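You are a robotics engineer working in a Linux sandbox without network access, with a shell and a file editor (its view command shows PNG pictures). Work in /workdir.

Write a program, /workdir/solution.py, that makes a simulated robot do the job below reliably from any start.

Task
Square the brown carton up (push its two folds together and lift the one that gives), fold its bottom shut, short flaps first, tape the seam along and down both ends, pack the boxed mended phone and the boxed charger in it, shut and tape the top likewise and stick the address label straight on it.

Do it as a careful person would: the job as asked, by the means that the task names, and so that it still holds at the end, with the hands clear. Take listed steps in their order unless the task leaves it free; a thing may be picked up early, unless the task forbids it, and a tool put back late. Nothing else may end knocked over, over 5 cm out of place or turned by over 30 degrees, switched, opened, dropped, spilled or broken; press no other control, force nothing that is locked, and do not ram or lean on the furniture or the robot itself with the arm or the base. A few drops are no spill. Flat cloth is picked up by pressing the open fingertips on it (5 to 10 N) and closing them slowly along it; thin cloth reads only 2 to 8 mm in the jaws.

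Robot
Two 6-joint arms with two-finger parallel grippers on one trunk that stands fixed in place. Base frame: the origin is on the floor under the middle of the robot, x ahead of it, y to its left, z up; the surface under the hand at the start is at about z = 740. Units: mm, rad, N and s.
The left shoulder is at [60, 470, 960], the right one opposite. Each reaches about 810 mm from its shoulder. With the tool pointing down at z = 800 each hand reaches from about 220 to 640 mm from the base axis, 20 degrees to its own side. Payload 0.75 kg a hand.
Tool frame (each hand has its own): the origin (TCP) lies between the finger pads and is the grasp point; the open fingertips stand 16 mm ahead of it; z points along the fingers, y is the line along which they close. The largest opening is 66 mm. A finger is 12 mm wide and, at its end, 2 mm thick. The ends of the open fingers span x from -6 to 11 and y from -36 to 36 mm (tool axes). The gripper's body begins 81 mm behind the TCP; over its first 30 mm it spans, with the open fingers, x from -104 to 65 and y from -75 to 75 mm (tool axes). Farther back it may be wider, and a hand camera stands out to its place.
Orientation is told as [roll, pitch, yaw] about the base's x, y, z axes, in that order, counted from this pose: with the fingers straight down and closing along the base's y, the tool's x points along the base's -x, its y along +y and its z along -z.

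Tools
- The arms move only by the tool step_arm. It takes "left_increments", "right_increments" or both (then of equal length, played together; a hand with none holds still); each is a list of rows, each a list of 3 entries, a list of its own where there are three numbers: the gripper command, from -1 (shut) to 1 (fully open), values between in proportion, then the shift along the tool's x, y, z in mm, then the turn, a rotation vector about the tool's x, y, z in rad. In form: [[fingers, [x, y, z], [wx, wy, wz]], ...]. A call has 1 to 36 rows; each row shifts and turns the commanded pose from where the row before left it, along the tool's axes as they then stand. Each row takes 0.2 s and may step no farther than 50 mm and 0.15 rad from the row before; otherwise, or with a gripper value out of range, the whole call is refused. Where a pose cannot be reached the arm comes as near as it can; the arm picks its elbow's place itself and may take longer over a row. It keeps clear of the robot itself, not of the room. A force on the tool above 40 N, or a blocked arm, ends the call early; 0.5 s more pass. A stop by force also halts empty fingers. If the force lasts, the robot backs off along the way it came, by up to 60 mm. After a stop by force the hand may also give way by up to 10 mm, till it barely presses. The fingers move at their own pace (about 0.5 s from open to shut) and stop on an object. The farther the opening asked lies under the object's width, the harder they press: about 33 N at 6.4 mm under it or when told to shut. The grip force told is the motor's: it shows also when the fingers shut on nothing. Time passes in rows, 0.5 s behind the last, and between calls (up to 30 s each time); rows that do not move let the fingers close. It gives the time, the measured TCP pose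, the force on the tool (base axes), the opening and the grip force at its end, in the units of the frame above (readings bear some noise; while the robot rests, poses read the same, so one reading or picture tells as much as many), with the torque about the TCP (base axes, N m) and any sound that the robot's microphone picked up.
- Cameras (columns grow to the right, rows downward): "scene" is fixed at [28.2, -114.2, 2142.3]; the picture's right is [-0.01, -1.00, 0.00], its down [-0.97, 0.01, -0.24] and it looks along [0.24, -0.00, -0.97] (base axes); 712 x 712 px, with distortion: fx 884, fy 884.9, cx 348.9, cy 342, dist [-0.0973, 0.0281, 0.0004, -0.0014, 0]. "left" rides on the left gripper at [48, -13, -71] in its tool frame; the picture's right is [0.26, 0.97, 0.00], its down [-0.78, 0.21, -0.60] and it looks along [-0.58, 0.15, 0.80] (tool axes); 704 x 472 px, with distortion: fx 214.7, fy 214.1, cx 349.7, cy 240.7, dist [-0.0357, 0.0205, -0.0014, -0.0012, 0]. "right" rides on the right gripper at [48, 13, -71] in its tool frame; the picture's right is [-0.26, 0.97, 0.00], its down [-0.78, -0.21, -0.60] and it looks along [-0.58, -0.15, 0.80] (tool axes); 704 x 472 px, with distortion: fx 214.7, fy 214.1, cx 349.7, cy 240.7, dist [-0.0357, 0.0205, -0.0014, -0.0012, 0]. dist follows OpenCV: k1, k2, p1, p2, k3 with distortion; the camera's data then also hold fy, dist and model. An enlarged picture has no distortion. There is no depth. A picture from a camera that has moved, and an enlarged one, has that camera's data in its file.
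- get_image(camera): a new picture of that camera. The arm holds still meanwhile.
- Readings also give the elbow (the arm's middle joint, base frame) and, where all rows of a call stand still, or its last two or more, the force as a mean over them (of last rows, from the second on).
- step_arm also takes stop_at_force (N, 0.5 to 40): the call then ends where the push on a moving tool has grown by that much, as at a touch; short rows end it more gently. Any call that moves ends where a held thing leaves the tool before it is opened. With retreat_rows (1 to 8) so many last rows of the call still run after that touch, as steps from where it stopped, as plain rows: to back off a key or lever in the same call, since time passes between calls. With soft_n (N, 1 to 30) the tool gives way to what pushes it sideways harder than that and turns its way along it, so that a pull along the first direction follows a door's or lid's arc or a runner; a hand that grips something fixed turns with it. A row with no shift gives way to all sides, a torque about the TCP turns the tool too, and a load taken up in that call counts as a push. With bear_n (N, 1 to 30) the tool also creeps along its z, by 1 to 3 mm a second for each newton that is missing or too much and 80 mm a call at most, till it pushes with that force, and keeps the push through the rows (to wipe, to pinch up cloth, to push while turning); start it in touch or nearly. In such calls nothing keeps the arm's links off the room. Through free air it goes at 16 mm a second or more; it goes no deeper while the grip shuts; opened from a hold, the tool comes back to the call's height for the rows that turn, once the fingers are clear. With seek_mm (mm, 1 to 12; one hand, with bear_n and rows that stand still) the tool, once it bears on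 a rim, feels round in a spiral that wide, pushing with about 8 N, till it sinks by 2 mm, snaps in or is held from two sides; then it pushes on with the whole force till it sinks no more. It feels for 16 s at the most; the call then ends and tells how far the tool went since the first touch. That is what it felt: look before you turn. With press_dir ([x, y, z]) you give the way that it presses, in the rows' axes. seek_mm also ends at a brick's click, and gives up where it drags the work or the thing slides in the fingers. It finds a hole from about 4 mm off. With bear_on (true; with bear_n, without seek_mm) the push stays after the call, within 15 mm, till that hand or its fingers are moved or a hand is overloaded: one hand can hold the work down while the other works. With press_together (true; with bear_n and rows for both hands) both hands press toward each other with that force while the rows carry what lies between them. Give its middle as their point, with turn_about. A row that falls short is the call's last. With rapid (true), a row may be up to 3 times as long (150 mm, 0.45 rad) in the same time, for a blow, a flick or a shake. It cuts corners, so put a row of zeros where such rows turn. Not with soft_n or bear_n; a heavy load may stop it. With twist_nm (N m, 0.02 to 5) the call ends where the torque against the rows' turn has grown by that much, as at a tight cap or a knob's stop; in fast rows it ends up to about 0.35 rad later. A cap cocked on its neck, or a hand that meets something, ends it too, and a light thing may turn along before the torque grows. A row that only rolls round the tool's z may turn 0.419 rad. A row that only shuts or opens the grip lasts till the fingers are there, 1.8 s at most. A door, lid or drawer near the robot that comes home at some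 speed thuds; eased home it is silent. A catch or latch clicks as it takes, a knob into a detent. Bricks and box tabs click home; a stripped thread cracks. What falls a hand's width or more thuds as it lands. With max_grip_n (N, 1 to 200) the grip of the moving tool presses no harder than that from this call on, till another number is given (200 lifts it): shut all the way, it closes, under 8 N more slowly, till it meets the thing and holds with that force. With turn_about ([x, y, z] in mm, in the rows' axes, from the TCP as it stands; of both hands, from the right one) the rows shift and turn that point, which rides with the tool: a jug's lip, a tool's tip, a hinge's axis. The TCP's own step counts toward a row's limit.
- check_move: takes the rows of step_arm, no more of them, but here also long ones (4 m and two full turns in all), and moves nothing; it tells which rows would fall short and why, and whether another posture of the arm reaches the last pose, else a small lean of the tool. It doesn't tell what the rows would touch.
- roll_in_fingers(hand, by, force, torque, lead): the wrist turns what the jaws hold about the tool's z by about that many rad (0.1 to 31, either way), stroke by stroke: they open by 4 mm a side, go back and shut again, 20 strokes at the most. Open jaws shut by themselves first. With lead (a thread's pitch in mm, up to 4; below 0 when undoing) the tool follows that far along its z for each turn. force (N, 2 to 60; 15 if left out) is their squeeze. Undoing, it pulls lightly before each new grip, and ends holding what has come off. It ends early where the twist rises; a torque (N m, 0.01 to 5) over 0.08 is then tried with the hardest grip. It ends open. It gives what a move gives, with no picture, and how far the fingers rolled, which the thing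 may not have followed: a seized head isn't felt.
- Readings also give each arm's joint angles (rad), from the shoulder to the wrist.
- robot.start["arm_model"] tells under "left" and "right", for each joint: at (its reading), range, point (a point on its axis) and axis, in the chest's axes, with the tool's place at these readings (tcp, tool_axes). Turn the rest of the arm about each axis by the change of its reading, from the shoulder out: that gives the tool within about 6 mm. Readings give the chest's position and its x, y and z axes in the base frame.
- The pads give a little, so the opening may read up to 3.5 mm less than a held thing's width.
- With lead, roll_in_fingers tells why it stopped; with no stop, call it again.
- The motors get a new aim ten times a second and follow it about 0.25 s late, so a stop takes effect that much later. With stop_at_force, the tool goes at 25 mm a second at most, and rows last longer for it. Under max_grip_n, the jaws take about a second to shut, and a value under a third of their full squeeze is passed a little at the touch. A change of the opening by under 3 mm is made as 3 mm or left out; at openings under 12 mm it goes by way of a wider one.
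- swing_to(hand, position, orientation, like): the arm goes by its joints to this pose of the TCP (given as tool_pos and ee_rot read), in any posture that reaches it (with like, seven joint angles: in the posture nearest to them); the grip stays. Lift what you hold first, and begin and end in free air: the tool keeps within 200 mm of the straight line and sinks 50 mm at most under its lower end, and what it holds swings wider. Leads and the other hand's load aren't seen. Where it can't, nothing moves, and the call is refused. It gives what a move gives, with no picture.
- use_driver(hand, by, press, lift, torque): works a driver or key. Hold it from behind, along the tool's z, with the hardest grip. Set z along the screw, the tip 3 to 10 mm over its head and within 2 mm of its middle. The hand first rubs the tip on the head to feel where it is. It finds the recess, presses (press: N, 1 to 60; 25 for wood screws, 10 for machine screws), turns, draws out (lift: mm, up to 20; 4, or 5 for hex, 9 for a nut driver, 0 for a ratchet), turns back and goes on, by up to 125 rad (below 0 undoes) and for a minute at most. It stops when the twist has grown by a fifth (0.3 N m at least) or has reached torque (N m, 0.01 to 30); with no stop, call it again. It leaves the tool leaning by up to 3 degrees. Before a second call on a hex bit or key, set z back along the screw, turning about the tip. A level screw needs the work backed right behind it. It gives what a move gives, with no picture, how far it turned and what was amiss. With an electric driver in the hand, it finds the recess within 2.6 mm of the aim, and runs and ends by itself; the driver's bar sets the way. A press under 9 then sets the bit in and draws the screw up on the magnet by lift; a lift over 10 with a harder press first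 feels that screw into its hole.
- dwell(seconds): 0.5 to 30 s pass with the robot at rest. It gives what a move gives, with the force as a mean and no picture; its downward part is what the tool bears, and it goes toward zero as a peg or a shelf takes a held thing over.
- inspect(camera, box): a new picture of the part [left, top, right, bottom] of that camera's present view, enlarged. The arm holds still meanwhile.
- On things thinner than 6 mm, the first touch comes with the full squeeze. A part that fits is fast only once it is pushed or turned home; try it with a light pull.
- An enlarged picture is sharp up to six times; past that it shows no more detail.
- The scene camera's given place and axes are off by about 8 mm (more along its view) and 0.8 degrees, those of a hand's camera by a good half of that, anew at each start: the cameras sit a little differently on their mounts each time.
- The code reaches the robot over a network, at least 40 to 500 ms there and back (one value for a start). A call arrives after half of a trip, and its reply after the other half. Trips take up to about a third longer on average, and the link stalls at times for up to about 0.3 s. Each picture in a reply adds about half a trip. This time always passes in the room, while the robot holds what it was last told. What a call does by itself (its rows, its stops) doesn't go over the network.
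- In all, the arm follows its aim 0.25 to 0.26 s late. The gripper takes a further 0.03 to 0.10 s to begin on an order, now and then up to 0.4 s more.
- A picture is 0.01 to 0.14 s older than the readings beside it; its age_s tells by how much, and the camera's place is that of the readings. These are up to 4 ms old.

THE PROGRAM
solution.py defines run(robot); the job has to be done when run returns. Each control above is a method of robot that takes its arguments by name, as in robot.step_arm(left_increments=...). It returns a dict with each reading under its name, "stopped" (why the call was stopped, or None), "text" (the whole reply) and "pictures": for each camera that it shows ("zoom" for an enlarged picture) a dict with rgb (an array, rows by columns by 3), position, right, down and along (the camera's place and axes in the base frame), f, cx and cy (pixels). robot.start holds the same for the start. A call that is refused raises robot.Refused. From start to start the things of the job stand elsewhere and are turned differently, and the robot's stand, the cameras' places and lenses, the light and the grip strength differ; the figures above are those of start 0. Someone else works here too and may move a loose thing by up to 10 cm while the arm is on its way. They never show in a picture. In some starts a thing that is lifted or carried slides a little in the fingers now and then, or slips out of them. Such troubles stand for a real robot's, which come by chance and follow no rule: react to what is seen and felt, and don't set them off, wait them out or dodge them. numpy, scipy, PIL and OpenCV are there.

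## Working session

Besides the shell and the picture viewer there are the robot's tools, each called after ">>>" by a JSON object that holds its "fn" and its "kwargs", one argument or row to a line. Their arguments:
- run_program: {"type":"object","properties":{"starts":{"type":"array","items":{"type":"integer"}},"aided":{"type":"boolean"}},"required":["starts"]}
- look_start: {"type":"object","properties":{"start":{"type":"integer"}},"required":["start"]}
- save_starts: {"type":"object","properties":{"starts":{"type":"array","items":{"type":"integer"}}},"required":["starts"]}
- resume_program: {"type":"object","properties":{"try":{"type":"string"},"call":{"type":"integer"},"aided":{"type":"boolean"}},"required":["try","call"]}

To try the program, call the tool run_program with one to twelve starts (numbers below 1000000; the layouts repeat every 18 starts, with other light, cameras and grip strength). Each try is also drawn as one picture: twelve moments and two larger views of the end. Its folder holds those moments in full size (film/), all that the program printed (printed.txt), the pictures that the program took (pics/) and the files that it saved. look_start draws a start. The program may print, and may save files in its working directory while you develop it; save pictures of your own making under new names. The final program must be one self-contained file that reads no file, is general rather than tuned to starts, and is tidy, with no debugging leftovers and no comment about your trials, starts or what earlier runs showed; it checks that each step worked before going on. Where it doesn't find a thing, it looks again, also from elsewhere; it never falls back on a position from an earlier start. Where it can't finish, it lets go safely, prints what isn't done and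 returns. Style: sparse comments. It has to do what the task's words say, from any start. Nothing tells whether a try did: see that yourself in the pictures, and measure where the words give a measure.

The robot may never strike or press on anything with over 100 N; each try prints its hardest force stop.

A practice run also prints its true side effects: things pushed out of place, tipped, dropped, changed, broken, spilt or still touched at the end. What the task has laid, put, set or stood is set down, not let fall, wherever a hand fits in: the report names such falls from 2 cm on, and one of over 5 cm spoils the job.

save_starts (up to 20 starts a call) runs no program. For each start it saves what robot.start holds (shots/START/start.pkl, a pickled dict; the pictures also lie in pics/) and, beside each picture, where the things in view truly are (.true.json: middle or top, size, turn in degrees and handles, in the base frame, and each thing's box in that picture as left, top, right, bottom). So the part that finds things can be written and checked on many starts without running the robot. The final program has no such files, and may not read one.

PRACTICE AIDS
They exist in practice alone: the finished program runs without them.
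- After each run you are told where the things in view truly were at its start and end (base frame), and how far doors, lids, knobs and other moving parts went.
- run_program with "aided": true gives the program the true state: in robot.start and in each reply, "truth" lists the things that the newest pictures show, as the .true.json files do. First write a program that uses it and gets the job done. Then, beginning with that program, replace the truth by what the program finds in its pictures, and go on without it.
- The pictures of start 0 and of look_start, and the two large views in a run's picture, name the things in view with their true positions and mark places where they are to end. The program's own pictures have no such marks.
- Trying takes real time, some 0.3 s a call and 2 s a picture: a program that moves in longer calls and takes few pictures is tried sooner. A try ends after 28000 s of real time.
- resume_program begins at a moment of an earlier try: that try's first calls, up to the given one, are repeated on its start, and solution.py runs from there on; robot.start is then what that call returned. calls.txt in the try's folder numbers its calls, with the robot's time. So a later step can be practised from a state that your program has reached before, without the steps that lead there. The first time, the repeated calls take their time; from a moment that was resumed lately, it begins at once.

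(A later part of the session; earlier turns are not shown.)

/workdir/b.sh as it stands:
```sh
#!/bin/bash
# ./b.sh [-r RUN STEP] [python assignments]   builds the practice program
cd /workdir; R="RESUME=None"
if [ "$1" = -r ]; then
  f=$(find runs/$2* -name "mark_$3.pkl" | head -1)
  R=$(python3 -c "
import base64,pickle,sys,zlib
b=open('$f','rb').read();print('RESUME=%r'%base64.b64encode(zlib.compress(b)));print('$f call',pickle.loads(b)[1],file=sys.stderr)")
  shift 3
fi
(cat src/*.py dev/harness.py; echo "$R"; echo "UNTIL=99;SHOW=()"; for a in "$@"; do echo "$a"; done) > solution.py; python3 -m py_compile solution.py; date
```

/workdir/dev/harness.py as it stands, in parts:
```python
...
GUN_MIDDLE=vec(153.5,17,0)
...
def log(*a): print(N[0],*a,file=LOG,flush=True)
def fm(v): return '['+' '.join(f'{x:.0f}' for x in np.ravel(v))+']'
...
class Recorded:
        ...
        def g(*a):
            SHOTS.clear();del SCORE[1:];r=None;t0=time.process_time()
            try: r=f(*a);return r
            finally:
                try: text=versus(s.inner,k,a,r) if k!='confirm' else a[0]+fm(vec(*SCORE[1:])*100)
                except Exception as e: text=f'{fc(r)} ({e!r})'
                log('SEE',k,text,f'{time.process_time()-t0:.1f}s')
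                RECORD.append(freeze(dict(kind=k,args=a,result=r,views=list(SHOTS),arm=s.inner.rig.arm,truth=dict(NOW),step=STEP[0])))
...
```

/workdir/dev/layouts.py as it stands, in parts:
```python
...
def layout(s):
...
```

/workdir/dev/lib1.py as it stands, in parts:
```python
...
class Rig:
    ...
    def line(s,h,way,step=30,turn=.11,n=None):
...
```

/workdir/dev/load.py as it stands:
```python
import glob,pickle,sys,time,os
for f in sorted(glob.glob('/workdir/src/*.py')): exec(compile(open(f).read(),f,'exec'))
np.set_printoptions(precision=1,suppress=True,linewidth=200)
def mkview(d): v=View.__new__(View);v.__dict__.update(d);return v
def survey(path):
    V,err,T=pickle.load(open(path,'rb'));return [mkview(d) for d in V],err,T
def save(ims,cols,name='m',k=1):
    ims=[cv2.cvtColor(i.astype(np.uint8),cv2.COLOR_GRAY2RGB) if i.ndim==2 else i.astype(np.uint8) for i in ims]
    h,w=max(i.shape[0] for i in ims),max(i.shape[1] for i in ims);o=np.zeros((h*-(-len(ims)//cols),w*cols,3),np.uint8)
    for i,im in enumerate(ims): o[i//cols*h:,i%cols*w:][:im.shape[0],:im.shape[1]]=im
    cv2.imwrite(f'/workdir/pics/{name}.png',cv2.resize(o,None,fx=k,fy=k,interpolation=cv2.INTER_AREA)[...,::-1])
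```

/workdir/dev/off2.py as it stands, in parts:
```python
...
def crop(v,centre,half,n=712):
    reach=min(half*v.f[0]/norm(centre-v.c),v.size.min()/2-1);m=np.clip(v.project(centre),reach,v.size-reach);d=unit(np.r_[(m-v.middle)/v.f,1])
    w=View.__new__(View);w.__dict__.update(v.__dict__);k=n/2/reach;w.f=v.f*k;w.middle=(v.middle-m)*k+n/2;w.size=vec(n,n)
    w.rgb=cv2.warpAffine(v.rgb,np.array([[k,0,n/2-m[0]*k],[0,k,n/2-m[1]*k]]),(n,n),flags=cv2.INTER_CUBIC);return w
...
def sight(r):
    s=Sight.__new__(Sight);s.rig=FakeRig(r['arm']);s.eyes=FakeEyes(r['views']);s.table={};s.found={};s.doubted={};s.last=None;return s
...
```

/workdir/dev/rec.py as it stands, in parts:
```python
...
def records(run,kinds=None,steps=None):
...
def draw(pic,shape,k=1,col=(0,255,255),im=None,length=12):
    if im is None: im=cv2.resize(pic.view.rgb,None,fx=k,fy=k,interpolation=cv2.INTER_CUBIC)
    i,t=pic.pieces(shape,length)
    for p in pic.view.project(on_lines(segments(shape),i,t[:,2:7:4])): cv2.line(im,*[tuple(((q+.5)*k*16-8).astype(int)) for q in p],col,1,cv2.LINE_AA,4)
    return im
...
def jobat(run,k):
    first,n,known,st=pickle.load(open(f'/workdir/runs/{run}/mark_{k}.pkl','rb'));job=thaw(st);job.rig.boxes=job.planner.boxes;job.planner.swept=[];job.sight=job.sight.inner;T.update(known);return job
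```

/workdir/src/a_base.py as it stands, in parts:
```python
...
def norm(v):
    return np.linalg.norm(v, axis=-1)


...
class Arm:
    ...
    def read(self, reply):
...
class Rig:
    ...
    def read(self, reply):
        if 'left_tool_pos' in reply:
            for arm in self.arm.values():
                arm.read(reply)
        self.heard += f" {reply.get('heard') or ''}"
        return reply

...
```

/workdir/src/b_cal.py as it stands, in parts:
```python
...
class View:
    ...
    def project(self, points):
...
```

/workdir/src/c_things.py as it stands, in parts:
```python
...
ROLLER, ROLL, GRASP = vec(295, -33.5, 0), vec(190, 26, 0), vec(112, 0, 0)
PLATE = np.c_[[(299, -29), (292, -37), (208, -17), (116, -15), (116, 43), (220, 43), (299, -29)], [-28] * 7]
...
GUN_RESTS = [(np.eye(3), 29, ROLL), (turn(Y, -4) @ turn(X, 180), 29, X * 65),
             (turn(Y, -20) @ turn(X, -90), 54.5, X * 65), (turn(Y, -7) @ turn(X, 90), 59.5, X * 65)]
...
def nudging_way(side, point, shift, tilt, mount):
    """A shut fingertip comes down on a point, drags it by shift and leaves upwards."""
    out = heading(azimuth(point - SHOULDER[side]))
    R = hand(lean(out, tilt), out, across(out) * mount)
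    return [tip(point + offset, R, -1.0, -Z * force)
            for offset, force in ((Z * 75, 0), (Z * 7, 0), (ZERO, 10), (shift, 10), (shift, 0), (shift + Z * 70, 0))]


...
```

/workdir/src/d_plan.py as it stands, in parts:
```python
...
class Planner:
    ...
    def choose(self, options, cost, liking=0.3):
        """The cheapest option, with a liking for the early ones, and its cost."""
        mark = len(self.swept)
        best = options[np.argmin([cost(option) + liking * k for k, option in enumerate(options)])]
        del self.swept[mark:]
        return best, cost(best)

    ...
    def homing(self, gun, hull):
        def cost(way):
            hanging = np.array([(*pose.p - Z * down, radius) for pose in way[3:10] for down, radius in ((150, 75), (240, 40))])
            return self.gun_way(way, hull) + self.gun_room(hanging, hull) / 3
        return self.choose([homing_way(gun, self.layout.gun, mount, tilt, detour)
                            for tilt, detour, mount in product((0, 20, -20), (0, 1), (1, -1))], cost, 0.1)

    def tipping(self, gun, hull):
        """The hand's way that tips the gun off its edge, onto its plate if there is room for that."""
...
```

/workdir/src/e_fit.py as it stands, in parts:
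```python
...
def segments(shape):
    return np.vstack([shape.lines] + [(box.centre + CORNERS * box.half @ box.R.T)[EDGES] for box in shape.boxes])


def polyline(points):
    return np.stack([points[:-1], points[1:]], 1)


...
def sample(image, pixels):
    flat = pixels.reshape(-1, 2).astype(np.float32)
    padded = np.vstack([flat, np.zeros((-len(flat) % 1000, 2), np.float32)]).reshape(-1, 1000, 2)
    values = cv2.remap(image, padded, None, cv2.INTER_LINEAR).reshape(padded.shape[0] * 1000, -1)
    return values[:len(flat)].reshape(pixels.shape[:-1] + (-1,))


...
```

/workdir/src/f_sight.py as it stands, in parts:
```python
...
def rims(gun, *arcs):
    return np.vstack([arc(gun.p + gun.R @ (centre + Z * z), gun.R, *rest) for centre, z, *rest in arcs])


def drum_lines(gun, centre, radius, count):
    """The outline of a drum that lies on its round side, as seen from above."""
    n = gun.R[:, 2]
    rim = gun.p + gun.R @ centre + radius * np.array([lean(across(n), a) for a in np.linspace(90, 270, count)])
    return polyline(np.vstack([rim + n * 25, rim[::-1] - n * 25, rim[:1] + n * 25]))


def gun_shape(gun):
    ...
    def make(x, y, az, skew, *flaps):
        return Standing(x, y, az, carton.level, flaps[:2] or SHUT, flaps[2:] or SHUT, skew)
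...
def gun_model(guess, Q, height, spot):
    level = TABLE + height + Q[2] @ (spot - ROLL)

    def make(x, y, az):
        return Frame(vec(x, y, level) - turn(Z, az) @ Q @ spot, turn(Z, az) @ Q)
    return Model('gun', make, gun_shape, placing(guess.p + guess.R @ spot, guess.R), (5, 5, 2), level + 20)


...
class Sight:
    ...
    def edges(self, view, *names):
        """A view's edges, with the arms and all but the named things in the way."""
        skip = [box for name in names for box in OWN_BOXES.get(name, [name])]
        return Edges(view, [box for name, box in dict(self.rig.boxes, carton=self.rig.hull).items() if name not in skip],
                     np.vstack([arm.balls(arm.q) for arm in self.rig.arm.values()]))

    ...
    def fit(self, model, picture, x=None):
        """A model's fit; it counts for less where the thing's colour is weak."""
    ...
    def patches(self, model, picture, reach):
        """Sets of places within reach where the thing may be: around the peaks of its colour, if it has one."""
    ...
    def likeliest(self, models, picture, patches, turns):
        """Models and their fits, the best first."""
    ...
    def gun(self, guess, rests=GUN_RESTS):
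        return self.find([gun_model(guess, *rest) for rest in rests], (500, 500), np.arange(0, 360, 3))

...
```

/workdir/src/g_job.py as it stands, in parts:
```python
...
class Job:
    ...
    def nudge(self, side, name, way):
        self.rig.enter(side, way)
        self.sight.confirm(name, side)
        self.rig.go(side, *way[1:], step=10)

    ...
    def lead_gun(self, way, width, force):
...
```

```bash
cd /workdir/dev && cat rec.py && cat > /tmp/v.py <<'E'
exec(open('off2.py').read())
ims=[]
for run,steps in (('098_start33',[19]),('098_start30',[19]),('095_start21',[8]),('095_start28',[8])):
    rs=list(records(run,['gun'],steps))
    r=rs[0]
    print(run,len(rs),[ (v.camera,round(v.f[0])) for v in r['views']], r['truth'].get('red tape gun'))
    v=r['views'][-1];g=r['result']
    w=crop(v,g.p+g.R@GUN_MIDDLE,190,600)
    im=w.rgb.copy();im2=w.rgb.copy()
    for a,b in w.project(segments(gun_shape(g))): cv2.line(im2,tuple(int(k) for k in a),tuple(int(k) for k in b),(0,255,0),1)
    ims.append(np.vstack([im,im2]))
cv2.imwrite('../pics/m.png',cv2.resize(np.hstack(ims),None,fx=.75,fy=.75)[...,::-1])
E
python3 /tmp/v.py
```

```text
exec(open('/workdir/dev/load.py').read())
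OFFLINE=True;_k=(Rig.call,Rig.play,Eyes.view,run)
exec(open('/workdir/dev/harness.py').read())
Rig.call,Rig.play,Eyes.view,run=_k
def records(run,kinds=None,steps=None):
    d=glob.glob(f'/workdir/runs/{run}')[0];out=[]
    import json
    files=[(int(os.path.basename(f).split('_')[0]),f[:-4]+'png',json.load(open(f))) for f in glob.glob(d+'/pics/*.json') if 'true' not in f];files.sort(key=lambda k:k[0]);last=[0]
    def find(v):
        c=[(n,f) for n,f,j in files if n>last[0] and norm(vec(*j['position'])-v.told[0])<.06 and abs(j['f']-v.f[0])<.06 and abs(j['cx']-.5-v.middle[0])<.06 and abs(j['cy']-.5-v.middle[1])<.06]
        last[0]=c[0][0];return c[0][1]
    for i,f in enumerate(pickle.load(open(d+'/record.pkl','rb'))):
        r=thaw(f);r['i']=i;r['run']=os.path.basename(d)
        for v in r['views']: v.path=find(v)
        if kinds and f[0]['kind'] not in kinds or steps is not None and f[0]['step'] not in steps: continue
        for v in r['views']: v.rgb=cv2.imread(v.path)[...,::-1].copy()
        out.append(r)
    return out
RUNS=['064_start1','064_start7']+[f'065_start{k}' for k in (0,2,4,5,6,8,10)]
def draw(pic,shape,k=1,col=(0,255,255),im=None,length=12):
    if im is None: im=cv2.resize(pic.view.rgb,None,fx=k,fy=k,interpolation=cv2.INTER_CUBIC)
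    i,t=pic.pieces(shape,length)
    for p in pic.view.project(on_lines(segments(shape),i,t[:,2:7:4])): cv2.line(im,*[tuple(((q+.5)*k*16-8).astype(int)) for q in p],col,1,cv2.LINE_AA,4)
    return im
def model(c):
    if isinstance(c,Lying): return lying_shape,list(c),(6,6,2,4)
    return (lambda *x:standing_shape(c.level,*x)),[c.x,c.y,c.az,c.skew,*c.shorts,*c.longs],(6,6,2,2,6,6,6,6)
def jobat(run,k):
    first,n,known,st=pickle.load(open(f'/workdir/runs/{run}/mark_{k}.pkl','rb'));job=thaw(st);job.rig.boxes=job.planner.boxes;job.planner.swept=[];job.sight=job.sight.inner;T.update(known);return job
098_start33 6 [('scene', 1482), ('scene', 660), ('scene', 1497)] None
098_start30 2 [('scene', 1954), ('scene', 884), ('scene', 1975)] {'name': 'red tape gun', 'centre': [483.0, -559.0, 767.0], 'size': [307.0, 125.0, 58.0], 'yaw': -165.0, 'tilt': 176, 'foot_top_z': [727.0, 808.0], 'handles': [[577.0, -552.0, 761.0]]}
095_start21 10 [('scene', 1370), ('scene', 534), ('scene', 1336)] None
095_start28 20 [('scene', 1435), ('scene', 633), ('scene', 1392)] {'name': 'red tape gun', 'centre': [347.0, -456.0, 786.0], 'size': [307.0, 125.0, 58.0], 'yaw': -31.0, 'tilt': 90, 'foot_top_z': [706.0, 865.0], 'handles': [[269.0, -409.0, 758.0]]}
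```

View /workdir/pics/m.png

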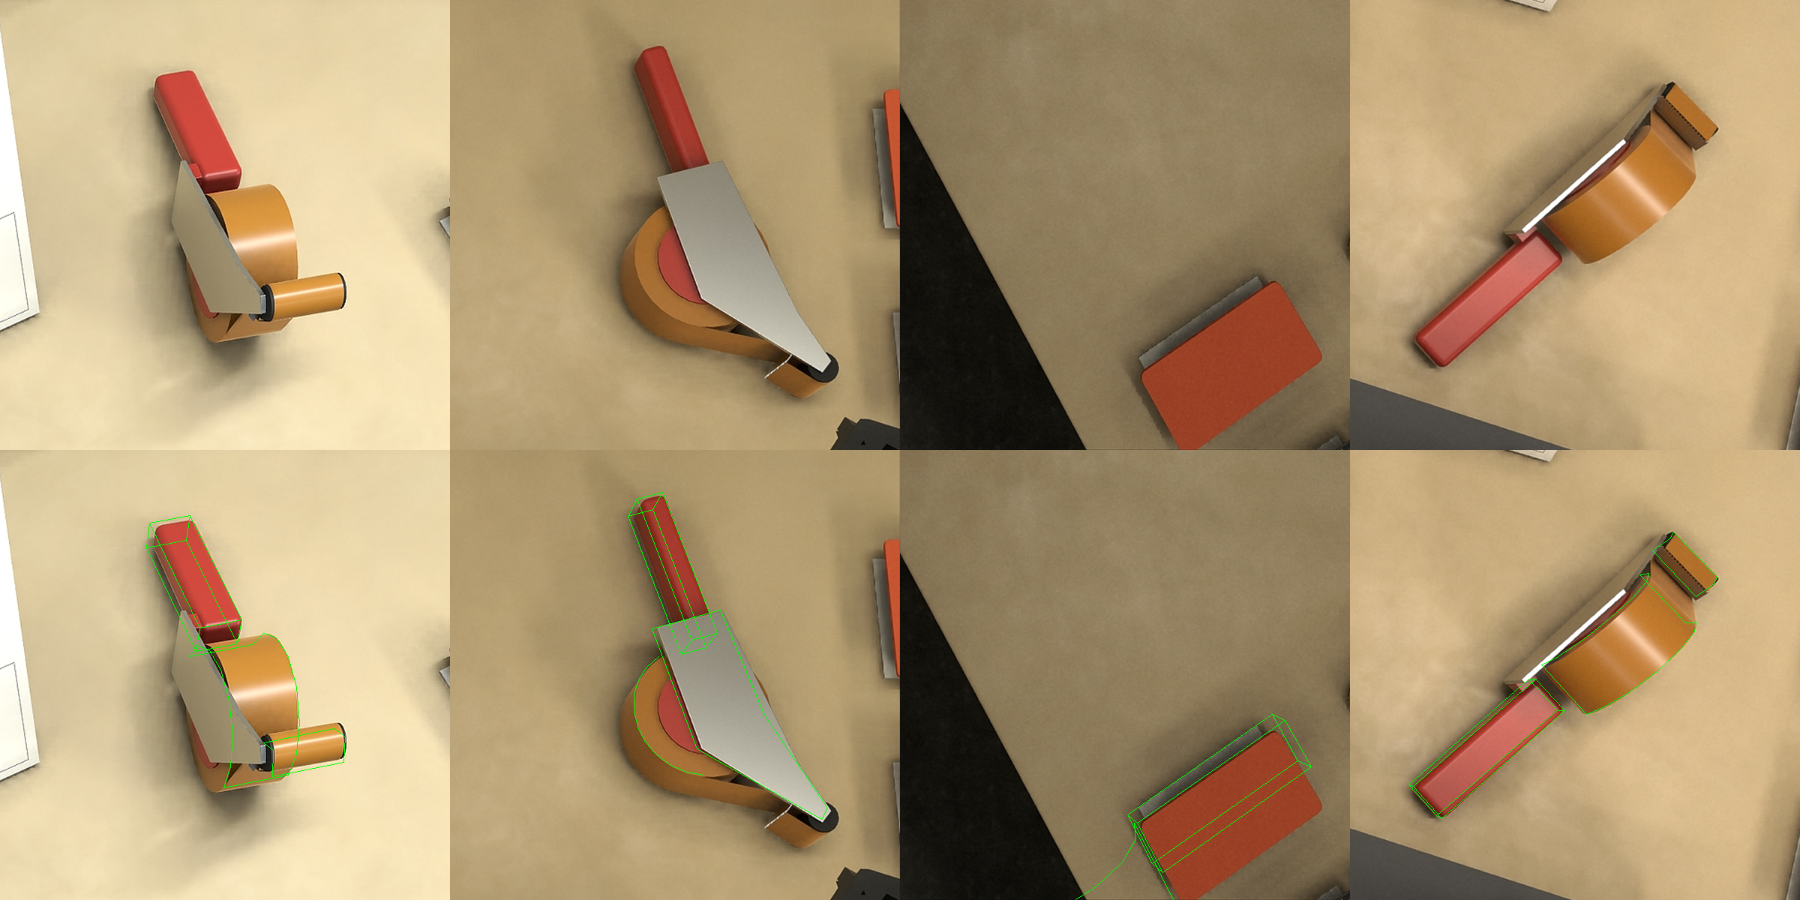

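```bash
cd /workdir/dev && cat > /tmp/v.py <<'E'
exec(open('off2.py').read())
ims=[]
for run,steps,z in (('098_start30',[19],-28),('098_start34',[8],25)):
    r=list(records(run,['gun'],steps))[0]
    v=r['views'][-1];g=r['result']
    s,t=np.meshgrid(np.arange(-10,320,.3),np.arange(-60,100,.3))
    P=g.p+np.stack([s,t,0*s+z],-1)@g.R.T
    im=sample(v.rgb,v.project(P)).astype(np.uint8).copy()
    for k in range(0,320,20): cv2.line(im,(int((k+10)/.3),0),(int((k+10)/.3),533),(0,0,255),1);cv2.putText(im,str(k),(int((k+10)/.3)+2,12),0,.4,(0,0,0))
    for k in range(-40,100,20): cv2.line(im,(0,int((k+60)/.3)),(1100,int((k+60)/.3)),(0,0,255),1);cv2.putText(im,str(k),(2,int((k+60)/.3)-2),0,.4,(0,0,0))
    ims.append(im)
cv2.imwrite('../pics/m.png',np.vstack(ims)[...,::-1])
import glob,re
for f in sorted(glob.glob('/workdir/runs/0[89]*/log.txt')):
    for l in open(f):
        if 'SEE gun' in l and ' n1 ' not in l: print(f.split('/')[-2],l[:110].strip())
E
python3 /tmp/v.py | uniq -w 12
```

```text
080_start0 203 SEE gun [255 -514 769] 10 sc0.70 err[9 1 0 -0] 0.1s
080_start0 300 SEE gun [256 -510 769] 9 sc0.72 err[9 2 0 -1] 0.1s
081_start1 220 SEE gun [296 -564 769] 10 sc0.71 err[0 1 0 -0] 0.1s
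081_start1 472 SEE gun [298 -564 769] 11 sc0.71 err[-0 1 0 -0] 0.1s
081_start13 222 SEE gun [195 -412 769] 10 sc0.69 err[-0 3 0 0] 0.1s
081_start14 231 SEE gun [195 -464 769] 9 sc0.71 err[-1 1 0 -1] 0.1s
081_start15 222 SEE gun [341 -563 769] 9 sc0.63 err[-5 2 0 -1] 0.1s
081_start7 219 SEE gun [301 -563 769] 10 sc0.76 err[5 2 0 0] 0.1s
081_start7 475 SEE gun [301 -565 769] 12 sc0.76 err[5 0 0 1] 0.1s
084_start12 260 SEE gun [290 -612 769] 9 sc0.68 err[-5 3 0 -1] 0.1s
084_start14 231 SEE gun [195 -464 769] 9 sc0.75 err[-1 1 0 -1] 0.1s
084_start15 223 SEE gun [341 -563 769] 9 sc0.63 err[-4 1 0 -1] 0.1s
084_start16 231 SEE gun [199 -460 769] 10 sc0.64 err[3 5 0 0] 0.1s
084_start2 224 SEE gun [244 -411 769] 10 sc0.64 err[-2 4 0 -0] 0.1s
084_start2 531 SEE gun [242 -410 769] 10 sc0.64 err[-2 3 0 -0] 0.1s
084_start4 213 SEE gun [300 -509 769] 10 sc0.67 err[4 5 0 0] 0.1s
084_start4 480 SEE gun [300 -514 769] 11 sc0.63 err[5 4 0 0] 0.1s
085_start4 212 SEE gun [300 -509 769] 10 sc0.65 err[5 5 0 0] 0.1s
085_start4 325 SEE gun None 3.7s
086_start4 314 SEE gun [128 -291 766] 171 n-1 t0 sc0.41 true[587 -661 779] -162 tilt161 4.4s
090_start17 463 SEE gun None 7.5s
095_start21 314 SEE gun [336 -587 786] 178 n0 t1 sc0.37 true[534 -337 1038] -14 tilt89 9.0s
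095_start28 353 SEE gun [350 -458 786] -32 n0 t1 sc0.48 true[347 -456 786] -31 tilt90 4.7s
096_start28 353 SEE gun [350 -458 786] -32 n0 t1 sc0.48 true[347 -456 786] -31 tilt90 5.3s
097_start28 353 SEE gun [350 -458 786] -32 n0 t1 sc0.48 true[347 -456 786] -31 tilt90 5.7s
098_start30 665 SEE gun [477 -562 766] -165 n-1 t0 sc0.39 true[483 -559 767] -165 tilt176 4.7s
098_start33 661 SEE gun [698 -499 790] 164 n0 t-1 sc0.36 true[703 -498 789] 163 tilt90 7.8s
```

View /workdir/pics/m.png

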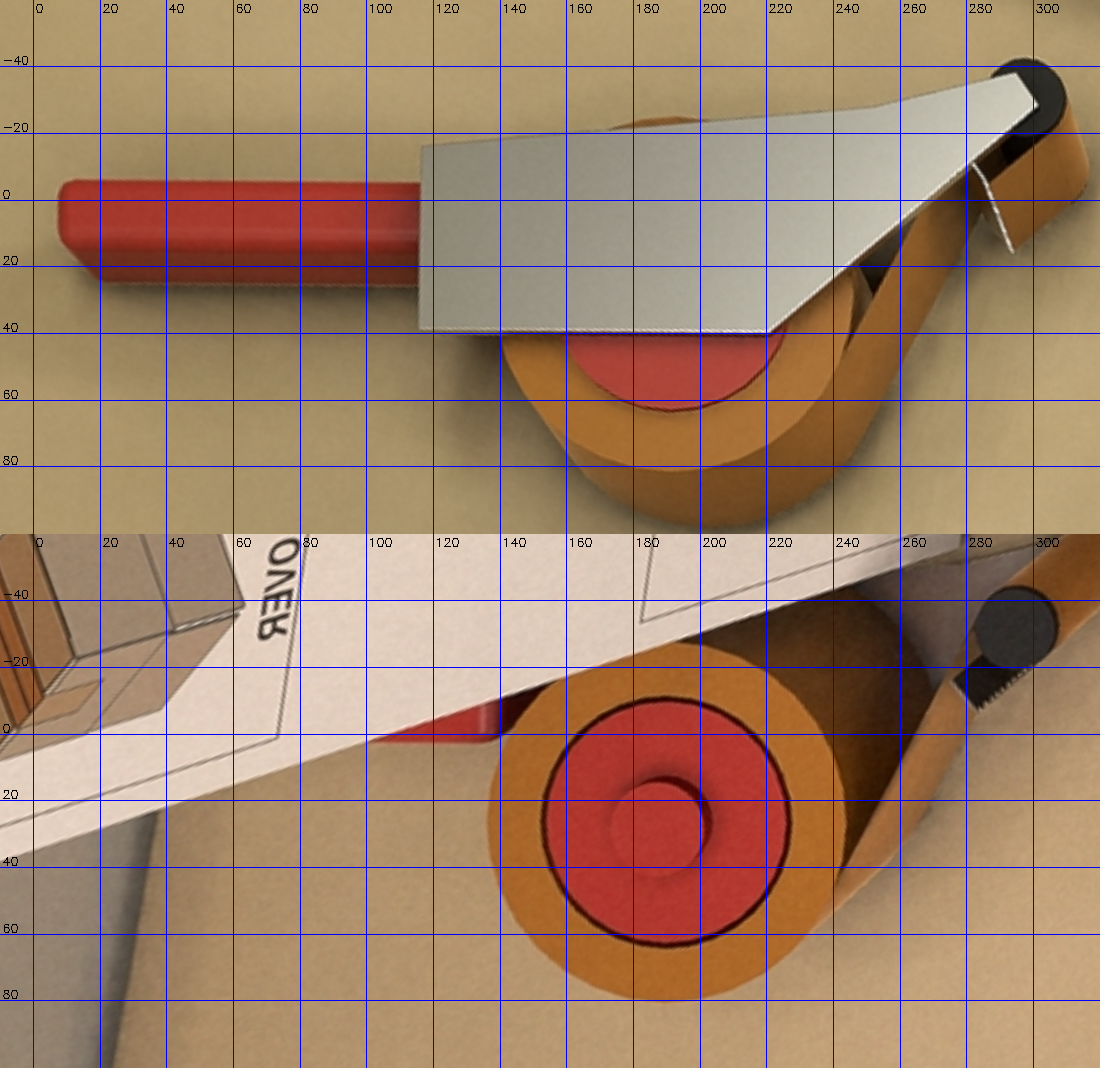

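```bash
cd /workdir && python3 - <<'E'
import sys;sys.path.insert(0,'dev');from sub import sub
sub("PLATE = np.c_[[(299, -29), (292, -37), (208, -17), (116, -15), (116, 43), (220, 43), (299, -29)], [-28] * 7]",
    "PLATE = np.c_[[(301, -28), (294, -38), (250, -28), (116, -16), (116, 39), (221, 39), (301, -28)], [-28] * 7]")
sub("""        lines = [polyline(gun.p + PLATE @ gun.R.T), rims(gun, (ROLL, -25, 54.5, 10, 20, 160))]
    else:
        lines = [drum_lines(gun, ROLL, 54.5, 8), drum_lines(gun, ROLLER, 12.5, 3)]
""","""        lines = [plate, rims(gun, (ROLL, -25, 54.5, 10, 20, 160), (ROLL, -25, 37, 6, 25, 155))]
    else:
        lines = [plate, drum_lines(gun, ROLL, 54.5, 8), drum_lines(gun, ROLLER, 12.5, 3)]
""")
sub("""def gun_shape(gun):
""","""def gun_shape(gun):
    plate = polyline(gun.p + PLATE @ gun.R.T)
""")
E
cd dev; cat > /tmp/v.py <<'E'
exec(open('off2.py').read())
ims=[]
for run,steps in (('098_start33',[19]),('098_start30',[19]),('095_start21',[8]),('095_start28',[8])):
    r=list(records(run,['gun'],steps))[0]
    s=sight(r);job=jobat(run,steps[0]);s.table=job.sight.table;s.rig.boxes=job.rig.boxes;s.rig.hull=job.rig.hull
    v=r['views'][-1];g=r['result']
    pic=s.edges(v,'gun')
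    best=None
    for rest in GUN_RESTS:
        m=gun_model(g,*rest);f=s.fit(m,pic)
        f=s.fit(m,pic,f.x)
        if best is None or f.score>best[1].score: best=m,f
    m,f=best;g2=m.make(*f.x);print(run,round(f.score,2),round(f.weight,1),g2.R[2].round(1),fm(g2.p+g2.R@GUN_MIDDLE))
    w=crop(v,g.p+g.R@GUN_MIDDLE,190,600)
    ims.append(draw(s.edges(w,'gun'),gun_shape(g2)))
cv2.imwrite('../pics/m.png',cv2.resize(np.hstack(ims),None,fx=.75,fy=.75)[...,::-1])
E
python3 /tmp/v.py
```

```text
098_start33 0.43 34.1 [ 0.3 -0.9  0. ] [698 -499 790]
098_start30 0.61 46.0 [ 0.1  0.  -1. ] [476 -562 766]
095_start21 0.34 10.9 [0.1 1.  0. ] [333 -588 786]
095_start28 0.47 35.2 [0.1 1.  0. ] [350 -458 786]
```

View /workdir/pics/m.png

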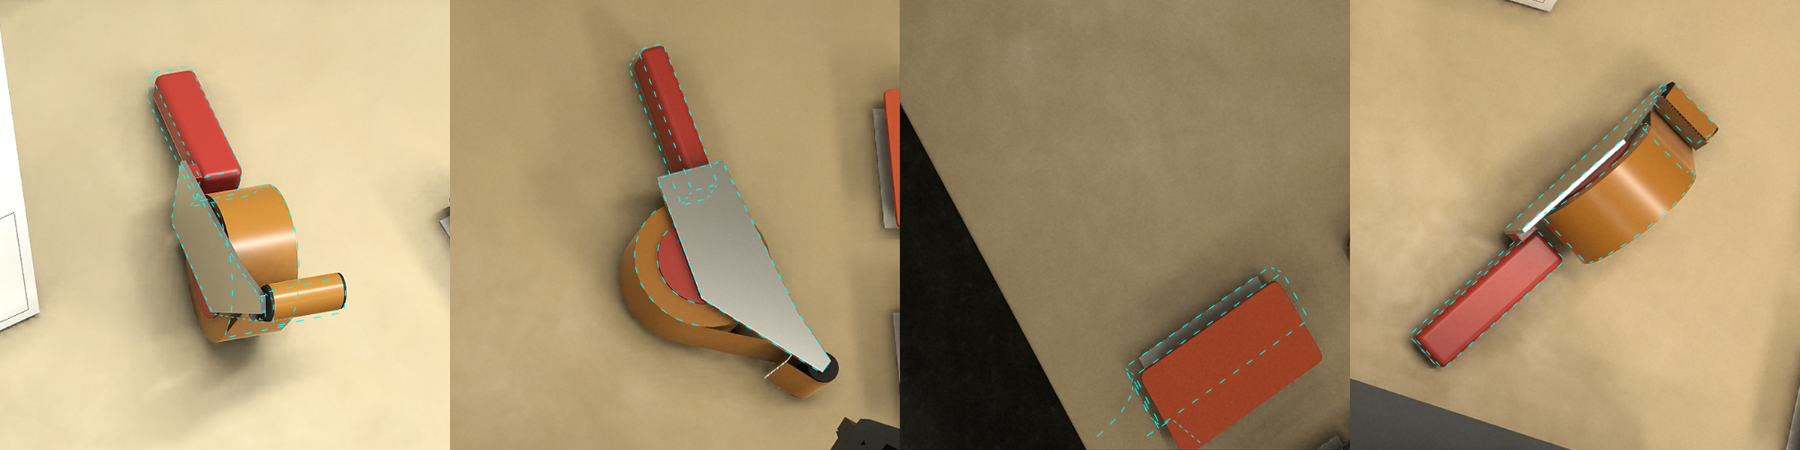

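```bash
cd /workdir && python3 - <<'E'
import sys;sys.path.insert(0,'dev');from sub import sub
sub("""        return way(self.choose([-gun.R[:, 2], gun.R[:, 2]], cost, 1)[0])[0]

    def dragging""","""        return way(self.choose([-gun.R[:, 2], gun.R[:, 2]], cost, 1)[0])

    def leading(self, gun, hull):
        return (self.tipping if on_edge(gun) else self.homing)(gun, hull)

    def dragging""")
sub("""        def way(shift):
            return self.choose([nudging_way('right', gun.p + gun.R @ ROLL + Z * 28, shift, *k) for k in product((15, 25, 38), (1, -1))],
""","""        top = gun.p + gun.R @ ROLL + Z * (54 if on_edge(gun) else 28)

        def way(shift):
            return self.choose([nudging_way('right', top, shift, *k) for k in product((15, 25, 38), (1, -1))],
""")
sub("self.homing(gun._replace(p=gun.p + shift), hull)[1]","self.leading(gun._replace(p=gun.p + shift), hull)[1]")
sub("""            if abs(gun.R[2, 2]) < 0.5:
                self.lead_gun(planner.tipping(gun, rig.hull), 33, 200)
                continue
            way, cost = planner.homing(gun, rig.hull)
            if cost < 5 + planner.homing(self.gun_home, rig.hull)[1]:
                self.lead_gun(way, 22, 18)
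                self.gun = self.gun_home
            else:
                self.nudge('right', 'gun', planner.dragging(gun, rig.hull))
""","""            way, cost = planner.leading(gun, rig.hull)
            if cost > 5 + planner.leading(self.gun_home, rig.hull)[1]:
                self.nudge('right', 'gun', planner.dragging(gun, rig.hull))
            elif on_edge(gun):
                self.lead_gun(way, 33, 200)
            else:
                self.lead_gun(way, 22, 18)
                self.gun = self.gun_home
""")
sub("""def gun_boxes(gun):""","""def on_edge(gun):
    return abs(gun.R[2, 2]) < 0.5


def gun_boxes(gun):""")
sub("""    if gun.R[2, 2] > 0.5:
        lines = [rims(gun, (ROLL, 25, 54.5, 24), (ROLL, 25, 38.4, 18), (ROLL, 25, 36.8, 18), (ROLL, 28, 14.5, 8), (ROLLER, 27, 12.5, 7))]
    elif gun.R[2, 2] < -0.5:
        lines = [plate, rims(gun, (ROLL, -25, 54.5, 10, 20, 160), (ROLL, -25, 37, 6, 25, 155))]
    else:
        lines = [plate, drum_lines(gun, ROLL, 54.5, 8), drum_lines(gun, ROLLER, 12.5, 3)]
""","""    if on_edge(gun):
        lines = [plate, drum_lines(gun, ROLL, 54.5, 8), drum_lines(gun, ROLLER, 12.5, 3)]
    elif gun.R[2, 2] > 0:
        lines = [rims(gun, (ROLL, 25, 54.5, 24), (ROLL, 25, 38.4, 18), (ROLL, 25, 36.8, 18), (ROLL, 28, 14.5, 8), (ROLLER, 27, 12.5, 7))]
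    else:
        lines = [plate, rims(gun, (ROLL, -25, 54.5, 10, 20, 160), (ROLL, -25, 37, 6, 25, 155))]
""")
E
cd dev; cat > /tmp/v.py <<'E'
exec(open('off2.py').read())
for run,steps in (('098_start33',[19]),('095_start28',[8])):
    r=list(records(run,['gun'],steps))[0];job=jobat(run,steps[0]);g=r['result'];p=job.planner;h=job.rig.hull
    job.rig.boxes.update(gun_boxes(g))
    t0=time.time();w=p.dragging(g,h)
    print(run,p.leading(g,h)[1],p.leading(p.layout.gun,h)[1],fm(w[2].p),fm(w[3].p),w[2].R[:,2].round(2),time.time()-t0, p.leading(g._replace(p=g.p+w[3].p-w[2].p),h)[1])
E
python3 /tmp/v.py; cd ..; ./b.sh -r 098_start33 19
```

```text
098_start33 28.178479478199204 0.0 [658 -489 864] [450 -369 864] [ 0.3 -0.  -1. ] 1.2647664546966553 0.0
095_start28 0.007768739156281276 0.9767978802237478 [375 -477 869] [455 -477 869] [ 0.3 -0.  -1. ] 1.3795828819274902 0.031320745630391236
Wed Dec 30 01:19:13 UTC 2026runs/098_start33/mark_19.pkl call 658
```

>>> {"fn": "resume_program", "kwargs": {
  "try": "098_start33",
  "call": 658,
  "aided": true
}}

```text
start 33: the program ran to its end; ended at 1699 s after 62 calls; force stops 1, the hardest at 40 N; side effects: none; picture: runs/099_start33/film.png
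truly, at the start (base frame, mm): brown carton middle [512.0, -139.0, 742.0], turned -91.0 degrees; boxed mended phone middle [450.0, 66.0, 765.0], turned 14.0 degrees; brown carton inside top [468.0, -138.0, 818.0], turned -91.0 degrees; boxed charger middle [419.0, 203.0, 755.0], turned 89.0 degrees; address label middle [587.0, 74.0, 815.0], turned -85.0 degrees; brown carton back bottom flap middle [421.0, -288.0, 751.0], turned to 0.0 degrees (shut 90.0, open 0.0); brown carton front bottom flap middle [424.0, -138.0, 742.0], turned to 0.0 degrees (shut 90.0, open 0.0); brown carton left bottom flap middle [428.0, -103.0, 748.0], turned to 0.0 degrees (shut 90.0, open 0.0); label feeder middle [613.0, 76.0, 777.0], turned -85.0 degrees; brown carton back wall middle [510.0, -289.0, 751.0], turned to 178.0 degrees (shut 90.0, open 0.0); brown carton left wall middle [513.0, -104.0, 748.0], turned to 2.0 degrees (shut 90.0, open 0.0); grey caddy middle [491.0, 390.0, 764.0], turned -90.0 degrees; brown carton back top flap middle [599.0, -290.0, 751.0], turned to 0.0 degrees (shut 90.0, open 0.0); brown carton front top flap middle [601.0, -140.0, 742.0], turned to 0.0 degrees (shut 90.0, open 0.0); brown carton left top flap middle [598.0, -105.0, 748.0], turned to 0.0 degrees (shut 90.0, open 0.0); red tape gun middle [494.0, -521.0, 769.0], turned 10.0 degrees
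truly, at the end (base frame, mm): brown carton middle [407.0, -233.0, 792.0], turned -179.0 degrees; boxed mended phone middle [417.0, -155.0, 770.0], turned -89.0 degrees; brown carton inside top [406.0, -156.0, 748.0], turned -179.0 degrees; boxed charger middle [364.0, -155.0, 762.0], turned 91.0 degrees; address label middle [400.0, -127.0, 845.0], turned -89.0 degrees
truly, parts that move: brown carton back bottom flap turns from 90 (shut) to 0 (open) degrees: 0 at the start, 0 to 90.4 on the way, 90 at the end; brown carton front bottom flap turns from 90 (shut) to 0 (open) degrees: 0 at the start, -1 to 90.4 on the way, 90 at the end; brown carton left bottom flap turns from 90 (shut) to 0 (open) degrees: 0 at the start, 0 to 155.1 on the way, 89.7 at the end; brown carton back wall turns from 90 (shut) to 0 (open) degrees: 178 at the start, 45 to 178 on the way, 92.5 at the end; brown carton left wall turns from 90 (shut) to 0 (open) degrees: 2 at the start, 2 to 135 on the way, 87.5 at the end; brown carton back top flap turns from 90 (shut) to 0 (open) degrees: 0 at the start, -36.3 to 90.4 on the way, 90.4 at the end; brown carton front top flap turns from 90 (shut) to 0 (open) degrees: 0 at the start, -48.8 to 90.4 on the way, 90.3 at the end; brown carton left top flap turns from 90 (shut) to 0 (open) degrees: 0 at the start, 0 to 153.9 on the way, 93.3 at the end
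  @677 step 19 Trying again: stopped in row 6 (right hand): the force on the tool passed its limit at 40 N (the readings are from after the stop); the commanded pose is now the measured one
  @708 step 19 Trying again: the right arm cannot reach [ 967. -602.  944.]
  @711 step 19 Trying again: the right arm cannot reach [ 967. -603.  944.]
  @714 step 19 Trying again: the right arm cannot reach [ 967. -602.  944.]
  @717 step 19 Trying again: the right arm cannot reach [ 967. -603.  944.]
  @720 step 19 Giving up: the right arm cannot reach [ 967. -602.  944.]
NOT DONE from 19 put the tape gun back
calls 720 cpu 62
```

```bash
cd /workdir && cut -c1-170 runs/099*/log.txt | head -60; echo; echo == 20; grep -n -B16 -A6 "FAILED" runs/098_start20/log.txt | cut -c1-200
```

```text
658 ==== STEP 19 put the tape gun back
661 SEE gun [698 -499 790] 164 n0 t-1 sc0.42 true[703 -498 789] 163 tilt90 7.3s
662 step 1 t1534 r[223 -565 1138] e[-1 1 -2] F[-1 1 -0] Ty-0.07 g0.0  
663 step 18 t1538 r[659 -489 941] e[1 -0 2] F[-9 0 -2] Ty-0.03 g0.0  
665 SEE confirm gun[37] 0.0s
666 step 36 t1548 r[443 -370 854] e[-7 -1 -11] F[5 1 -2] Ty0.19 g0.0  
667 step 9 t1551 r[451 -366 934] e[1 3 0] F[1 1 -3] Ty-0.11 g0.0  
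668 step 19 t1556 r[224 -565 1142] e[-0 1 2] F[3 -1 2] Ty-0.11 g0.0  
672 SEE gun [321 -682 786] 175 n0 t1 sc0.38 true[733 -509 789] 159 tilt90 7.2s
673 step 1 t1567 r[223 -565 1138] e[-1 1 -2] F[-1 0 1] Ty0.08 g56.1  
674 step 24 t1573 r[427 -692 844] e[1 -1 -2] F[-5 3 0] Ty0.09 g56.1  
676 SEE confirm gun[49] 0.0s
677 step 6 t1578 r[430 -695 788] e[4 -4 -58] F[-2 3 5] Ty-0.12 g55.9  stopped in row 6 (right hand): the force on the tool passed its limit at 40 N (the readings are from
677 FAILED stopped in row 6 (right hand): the force on the tool passed its limit at 40 N (the readings are from after the stop); the commanded pose is now the measured on
679 step 8 t1582 r[428 -696 867] e[-2 -1 -1] F[7 -3 -2] Ty-0.15 g56.1  
680 step 24 t1587 r[223 -566 1139] e[-1 -0 -0] F[2 -1 3] Ty0.01 g56.1  
684 SEE gun [324 -684 786] 175 n0 t1 sc0.42 true[733 -509 789] 159 tilt90 7.4s
685 step 24 t1604 r[431 -695 847] e[1 -1 1] F[-6 2 0] Ty0.13 g56.1  
687 SEE confirm gun[58] 0.0s
688 step 6 t1607 r[433 -698 787] e[3 -4 20] F[-8 7 30] Ty0.29 g55.2  
689 step 1 t1613 r[435 -700 787] e[6 -7 21] F[-2 2 29] Ty0.13 g32.1  
690 step 8 t1616 r[427 -717 787] e[-0 -1 1] F[-7 5 1] Ty-0.10 g0.0  
691 step 1 t1617 r[433 -714 802] e[6 2 15] F[-5 7 21] Ty-0.21 g53.3  
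692 step 8 t1620 r[450 -767 859] e[0 -3 13] F[-9 7 2] Ty-0.06 g56.1  
693 step 24 t1626 r[224 -567 1139] e[-0 -2 -0] F[2 -2 4] Ty0.13 g56.1  
697 SEE gun [727 -510 790] 160 n0 t-1 sc0.42 true[733 -509 789] 159 tilt90 5.0s
698 step 1 t1636 r[224 -566 1137] e[-1 -0 -2] F[0 -0 0] Ty0.09 g0.0  
699 step 18 t1641 r[686 -498 938] e[1 -0 0] F[-9 0 -1] Ty0.18 g0.0  
701 SEE confirm gun[43] 0.0s
702 step 36 t1651 r[439 -498 855] e[-7 -1 -8] F[3 0 -2] Ty0.03 g0.0  
703 step 8 t1653 r[446 -499 935] e[0 -2 2] F[0 0 -4] Ty-0.08 g0.0  
704 step 18 t1658 r[224 -564 1139] e[-0 1 -1] F[2 -0 -3] Ty-0.11 g0.0  
708 SEE gun [937 -595 786] -13 n0 t1 sc0.41 true[746 -522 789] 155 tilt90 5.2s
708 FAILED the right arm cannot reach [ 967. -602.  944.] reach:238<enter:482<nudge:1884<restore_gun:2214<<lambda>:1818<step:2565
711 SEE gun [937 -596 786] -13 n0 t1 sc0.41 true[746 -522 789] 155 tilt90 5.0s
711 FAILED the right arm cannot reach [ 967. -603.  944.] reach:238<enter:482<nudge:1884<restore_gun:2214<<lambda>:1818<step:2565
714 SEE gun [937 -595 786] -12 n0 t1 sc0.42 true[746 -522 789] 155 tilt90 5.3s
714 FAILED the right arm cannot reach [ 967. -602.  944.] reach:238<enter:482<nudge:1884<restore_gun:2214<<lambda>:1818<step:2565
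717 SEE gun [937 -596 786] -13 n0 t1 sc0.42 true[746 -522 789] 155 tilt90 5.2s
717 FAILED the right arm cannot reach [ 967. -603.  944.] reach:238<enter:482<nudge:1884<restore_gun:2214<<lambda>:1818<step:2565
720 SEE gun [937 -595 786] -12 n0 t1 sc0.41 true[746 -522 789] 155 tilt90 5.3s
720 FAILED the right arm cannot reach [ 967. -602.  944.] reach:238<enter:482<nudge:1884<restore_gun:2214<<lambda>:1818<step:2565

== 20
68-118 step 6 t209 l[315 62 814] e[-1 -1 1] F[1 1 -3] Ty0.01 g0.0 r[324 -193 820] e[-1 0 -0] F[-1 -1 -3] Ty-0.03 g0.0  
69-119 step 8 t212 l[493 153 1010] e[-2 -2 -1] F[4 -4 -1] Ty0.02 g0.0  
70-121 step 20 t218 l[224 567 1142] e[-0 -2 1] F[3 -1 2] Ty-0.12 g0.0  
71-123 step 17 t223 r[224 -562 1142] e[1 -1 1] F[2 0 -2] Ty-0.09 g0.0  
72-125 SEE carton L(332,-12,-90) th2.2 sc0.79 err[-1 -0 -1] true th2.0 0.6s
73-126 step 19 t229 l[332 113 825] e[1 -3 1] F[-3 3 2] Ty0.06 g0.0  
74-128 step 1 t231 r[222 -561 1140] e[-1 0 -1] F[0 1 -1] Ty-0.10 g65.8  
75-129 step 15 t235 r[335 -260 834] e[2 -2 1] F[1 1 3] Ty0.07 g65.8  
76-131 SEE confirm carton[79] 0.1s
77-132 step 8 t239 l[330 115 762] e[-1 -0 0] F[-3 2 2] Ty0.06 g0.0 r[328 -77 780] e[-4 -5 -3] F[-3 -3 2] Ty0.02 g65.8  
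78-133 step 5 t240 l[333 113 755] e[2 -3 6] F[-5 8 17] Ty0.32 g0.0 r[330 -74 776] e[-2 -1 6] F[-5 -7 19] Ty0.27 g66.0  
79-134 step 1 t241 l[330 115 773] e[-1 -0 -1] F[3 -4 -4] Ty-0.11 g0.0 r[330 -73 790] e[-2 -1 -5] F[0 -2 -2] Ty-0.04 g65.8  
80-135 step 7 t243 l[329 116 774] e[-2 0 -1] F[2 -4 -4] Ty-0.10 g0.0 r[333 -256 793] e[-0 1 -0] F[4 3 -3] Ty0.09 g65.8  
81-136 step 6 t245 l[333 111 754] e[2 2 -0] F[-4 8 8] Ty0.13 g0.0 r[332 -248 770] e[-1 -1 -2] F[-4 -4 2] Ty-0.09 g65.8  
82-137 step 5 t247 l[335 106 754] e[4 10 -0] F[-7 26 16] Ty-0.10 g0.0 r[334 -243 769] e[1 -15 -4] F[-8 -22 11] Ty-0.08 g66.1  
83-138 step 31 t252 l[339 119 754] e[8 22 0] F[-1 1 7] Ty0.09 g0.0 r[361 -210 889] e[28 19 116] F[2 0 1] Ty0.05 g66.0  stopped in row 22 (right hand): the force on the tool passed its limit at 40 N (t
84:138 FAILED stopped in row 22 (right hand): the force on the tool passed its limit at 40 N (the readings are from after the stop); the commanded pose is now the measured one check:332<play:360<play:
85-140 step 8 t255 l[338 118 834] e[-0 -1 0] F[-0 1 -3] Ty-0.12 g0.0  
86-142 step 8 t258 r[360 -210 970] e[-1 -1 1] F[-0 -1 -4] Ty-0.03 g65.8  
87-143 step 18 t262 l[225 570 1140] e[1 1 0] F[1 -0 -3] Ty-0.12 g0.0  
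88-145 step 16 t267 r[222 -558 1142] e[-0 2 2] F[3 -1 4] Ty-0.13 g65.8  
89-149 SEE carton L(346,0,-86) th1.9 sc0.80 err[-1 -1 -0] true th2.0 4.9s
90-150 step 20 t279 l[336 90 814] e[-2 1 -1] F[-0 0 1] Ty0.13 g0.0  
```

```bash
cd /workdir/dev; cat > /tmp/v.py <<'E'
exec(open('off2.py').read())
ims=[]
job=jobat('098_start33',19)
rs=list(records('099_start33',['gun']))
for r in rs[:5]:
    s=sight(r);s.table=job.sight.table;s.rig.boxes=job.rig.boxes;s.rig.hull=job.rig.hull
    g=r['result'];v=r['views'][-1]
    whole=r['views'][1]
    pic=s.edges(whole,'gun')
    models=[gun_model(job.gun,*rest) for rest in GUN_RESTS]
    found=s.likeliest(models,pic,lambda m:s.patches(m,pic,(500,500)),np.arange(0,360,3))
    print(r['truth'].get('red tape gun',{}).get('centre'))
    for m,f in found[:6]:
        q=m.make(*f.x);print('   ',fm(q.p+q.R@GUN_MIDDLE),round(f.x[2]),q.R[2].round(0),round(f.score,2),round(f.weight,1))
    pic=s.edges(v,'gun')
    m=min([gun_model(g,*rest) for rest in GUN_RESTS],key=lambda m:norm(m.make(*m.x).R[2]-g.R[2]));f=s.fit(m,pic);print('  near',round(f.score,2),round(f.weight,1))
    w=crop(v,g.p+g.R@GUN_MIDDLE,240,480)
    ims.append(draw(s.edges(w,'gun'),gun_shape(g)))
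cv2.imwrite('../pics/m.png',cv2.resize(np.hstack(ims),None,fx=.75,fy=.75)[...,::-1])
E
python3 /tmp/v.py
```

```text
None
    [701 -500 790] 164 [ 0. -1.  0.] 0.43 25.5
    [320 -680 786] 174 [0. 1. 0.] 0.43 10.2
    [885 -521 790] 363 [ 0. -1.  0.] 0.37 10.1
    [894 -540 786] 357 [0. 1. 0.] 0.35 9.2
    [894 -561 766] 355 [ 0.  0. -1.] 0.34 8.2
    [323 -653 790] 165 [ 0. -1.  0.] 0.34 9.2
  near 0.41 31.4
None
    [725 -508 790] 160 [ 0. -1.  0.] 0.46 22.8
    [320 -680 786] 174 [0. 1. 0.] 0.45 10.2
    [924 -566 786] 352 [0. 1. 0.] 0.45 11.1
    [922 -593 766] 348 [ 0.  0. -1.] 0.45 9.8
    [922 -548 790] 357 [ 0. -1.  0.] 0.43 9.9
    [880 -557 786] 352 [0. 1. 0.] 0.41 12.1
  near 0.37 9.2
None
    [324 -683 786] 175 [0. 1. 0.] 0.45 10.2
    [921 -594 766] 348 [ 0.  0. -1.] 0.45 9.8
    [725 -509 790] 160 [ 0. -1.  0.] 0.44 21.3
    [923 -567 786] 351 [0. 1. 0.] 0.43 10.6
    [922 -548 790] 358 [ 0. -1.  0.] 0.43 10.0
    [880 -557 786] 352 [0. 1. 0.] 0.41 12.1
  near 0.42 11.0
None
    [725 -509 790] 160 [ 0. -1.  0.] 0.48 24.2
    [922 -593 766] 348 [ 0.  0. -1.] 0.45 9.8
    [923 -566 786] 351 [0. 1. 0.] 0.43 10.5
    [922 -549 790] 357 [ 0. -1.  0.] 0.43 9.9
    [880 -557 786] 351 [0. 1. 0.] 0.4 11.6
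    [896 -542 790] 358 [ 0. -1.  0.] 0.37 8.6
  near 0.39 29.4
None
    [936 -596 786] 347 [0. 1. 0.] 0.47 10.0
    [930 -621 766] 343 [ 0.  0. -1.] 0.46 9.0
    [891 -566 790] 352 [ 0. -1.  0.] 0.41 10.1
    [934 -585 790] 349 [ 0. -1.  0.] 0.41 7.6
    [893 -584 786] 346 [0. 1. 0.] 0.39 9.8
    [890 -606 766] 345 [ 0.  0. -1.] 0.39 8.6
  near 0.41 9.5
```

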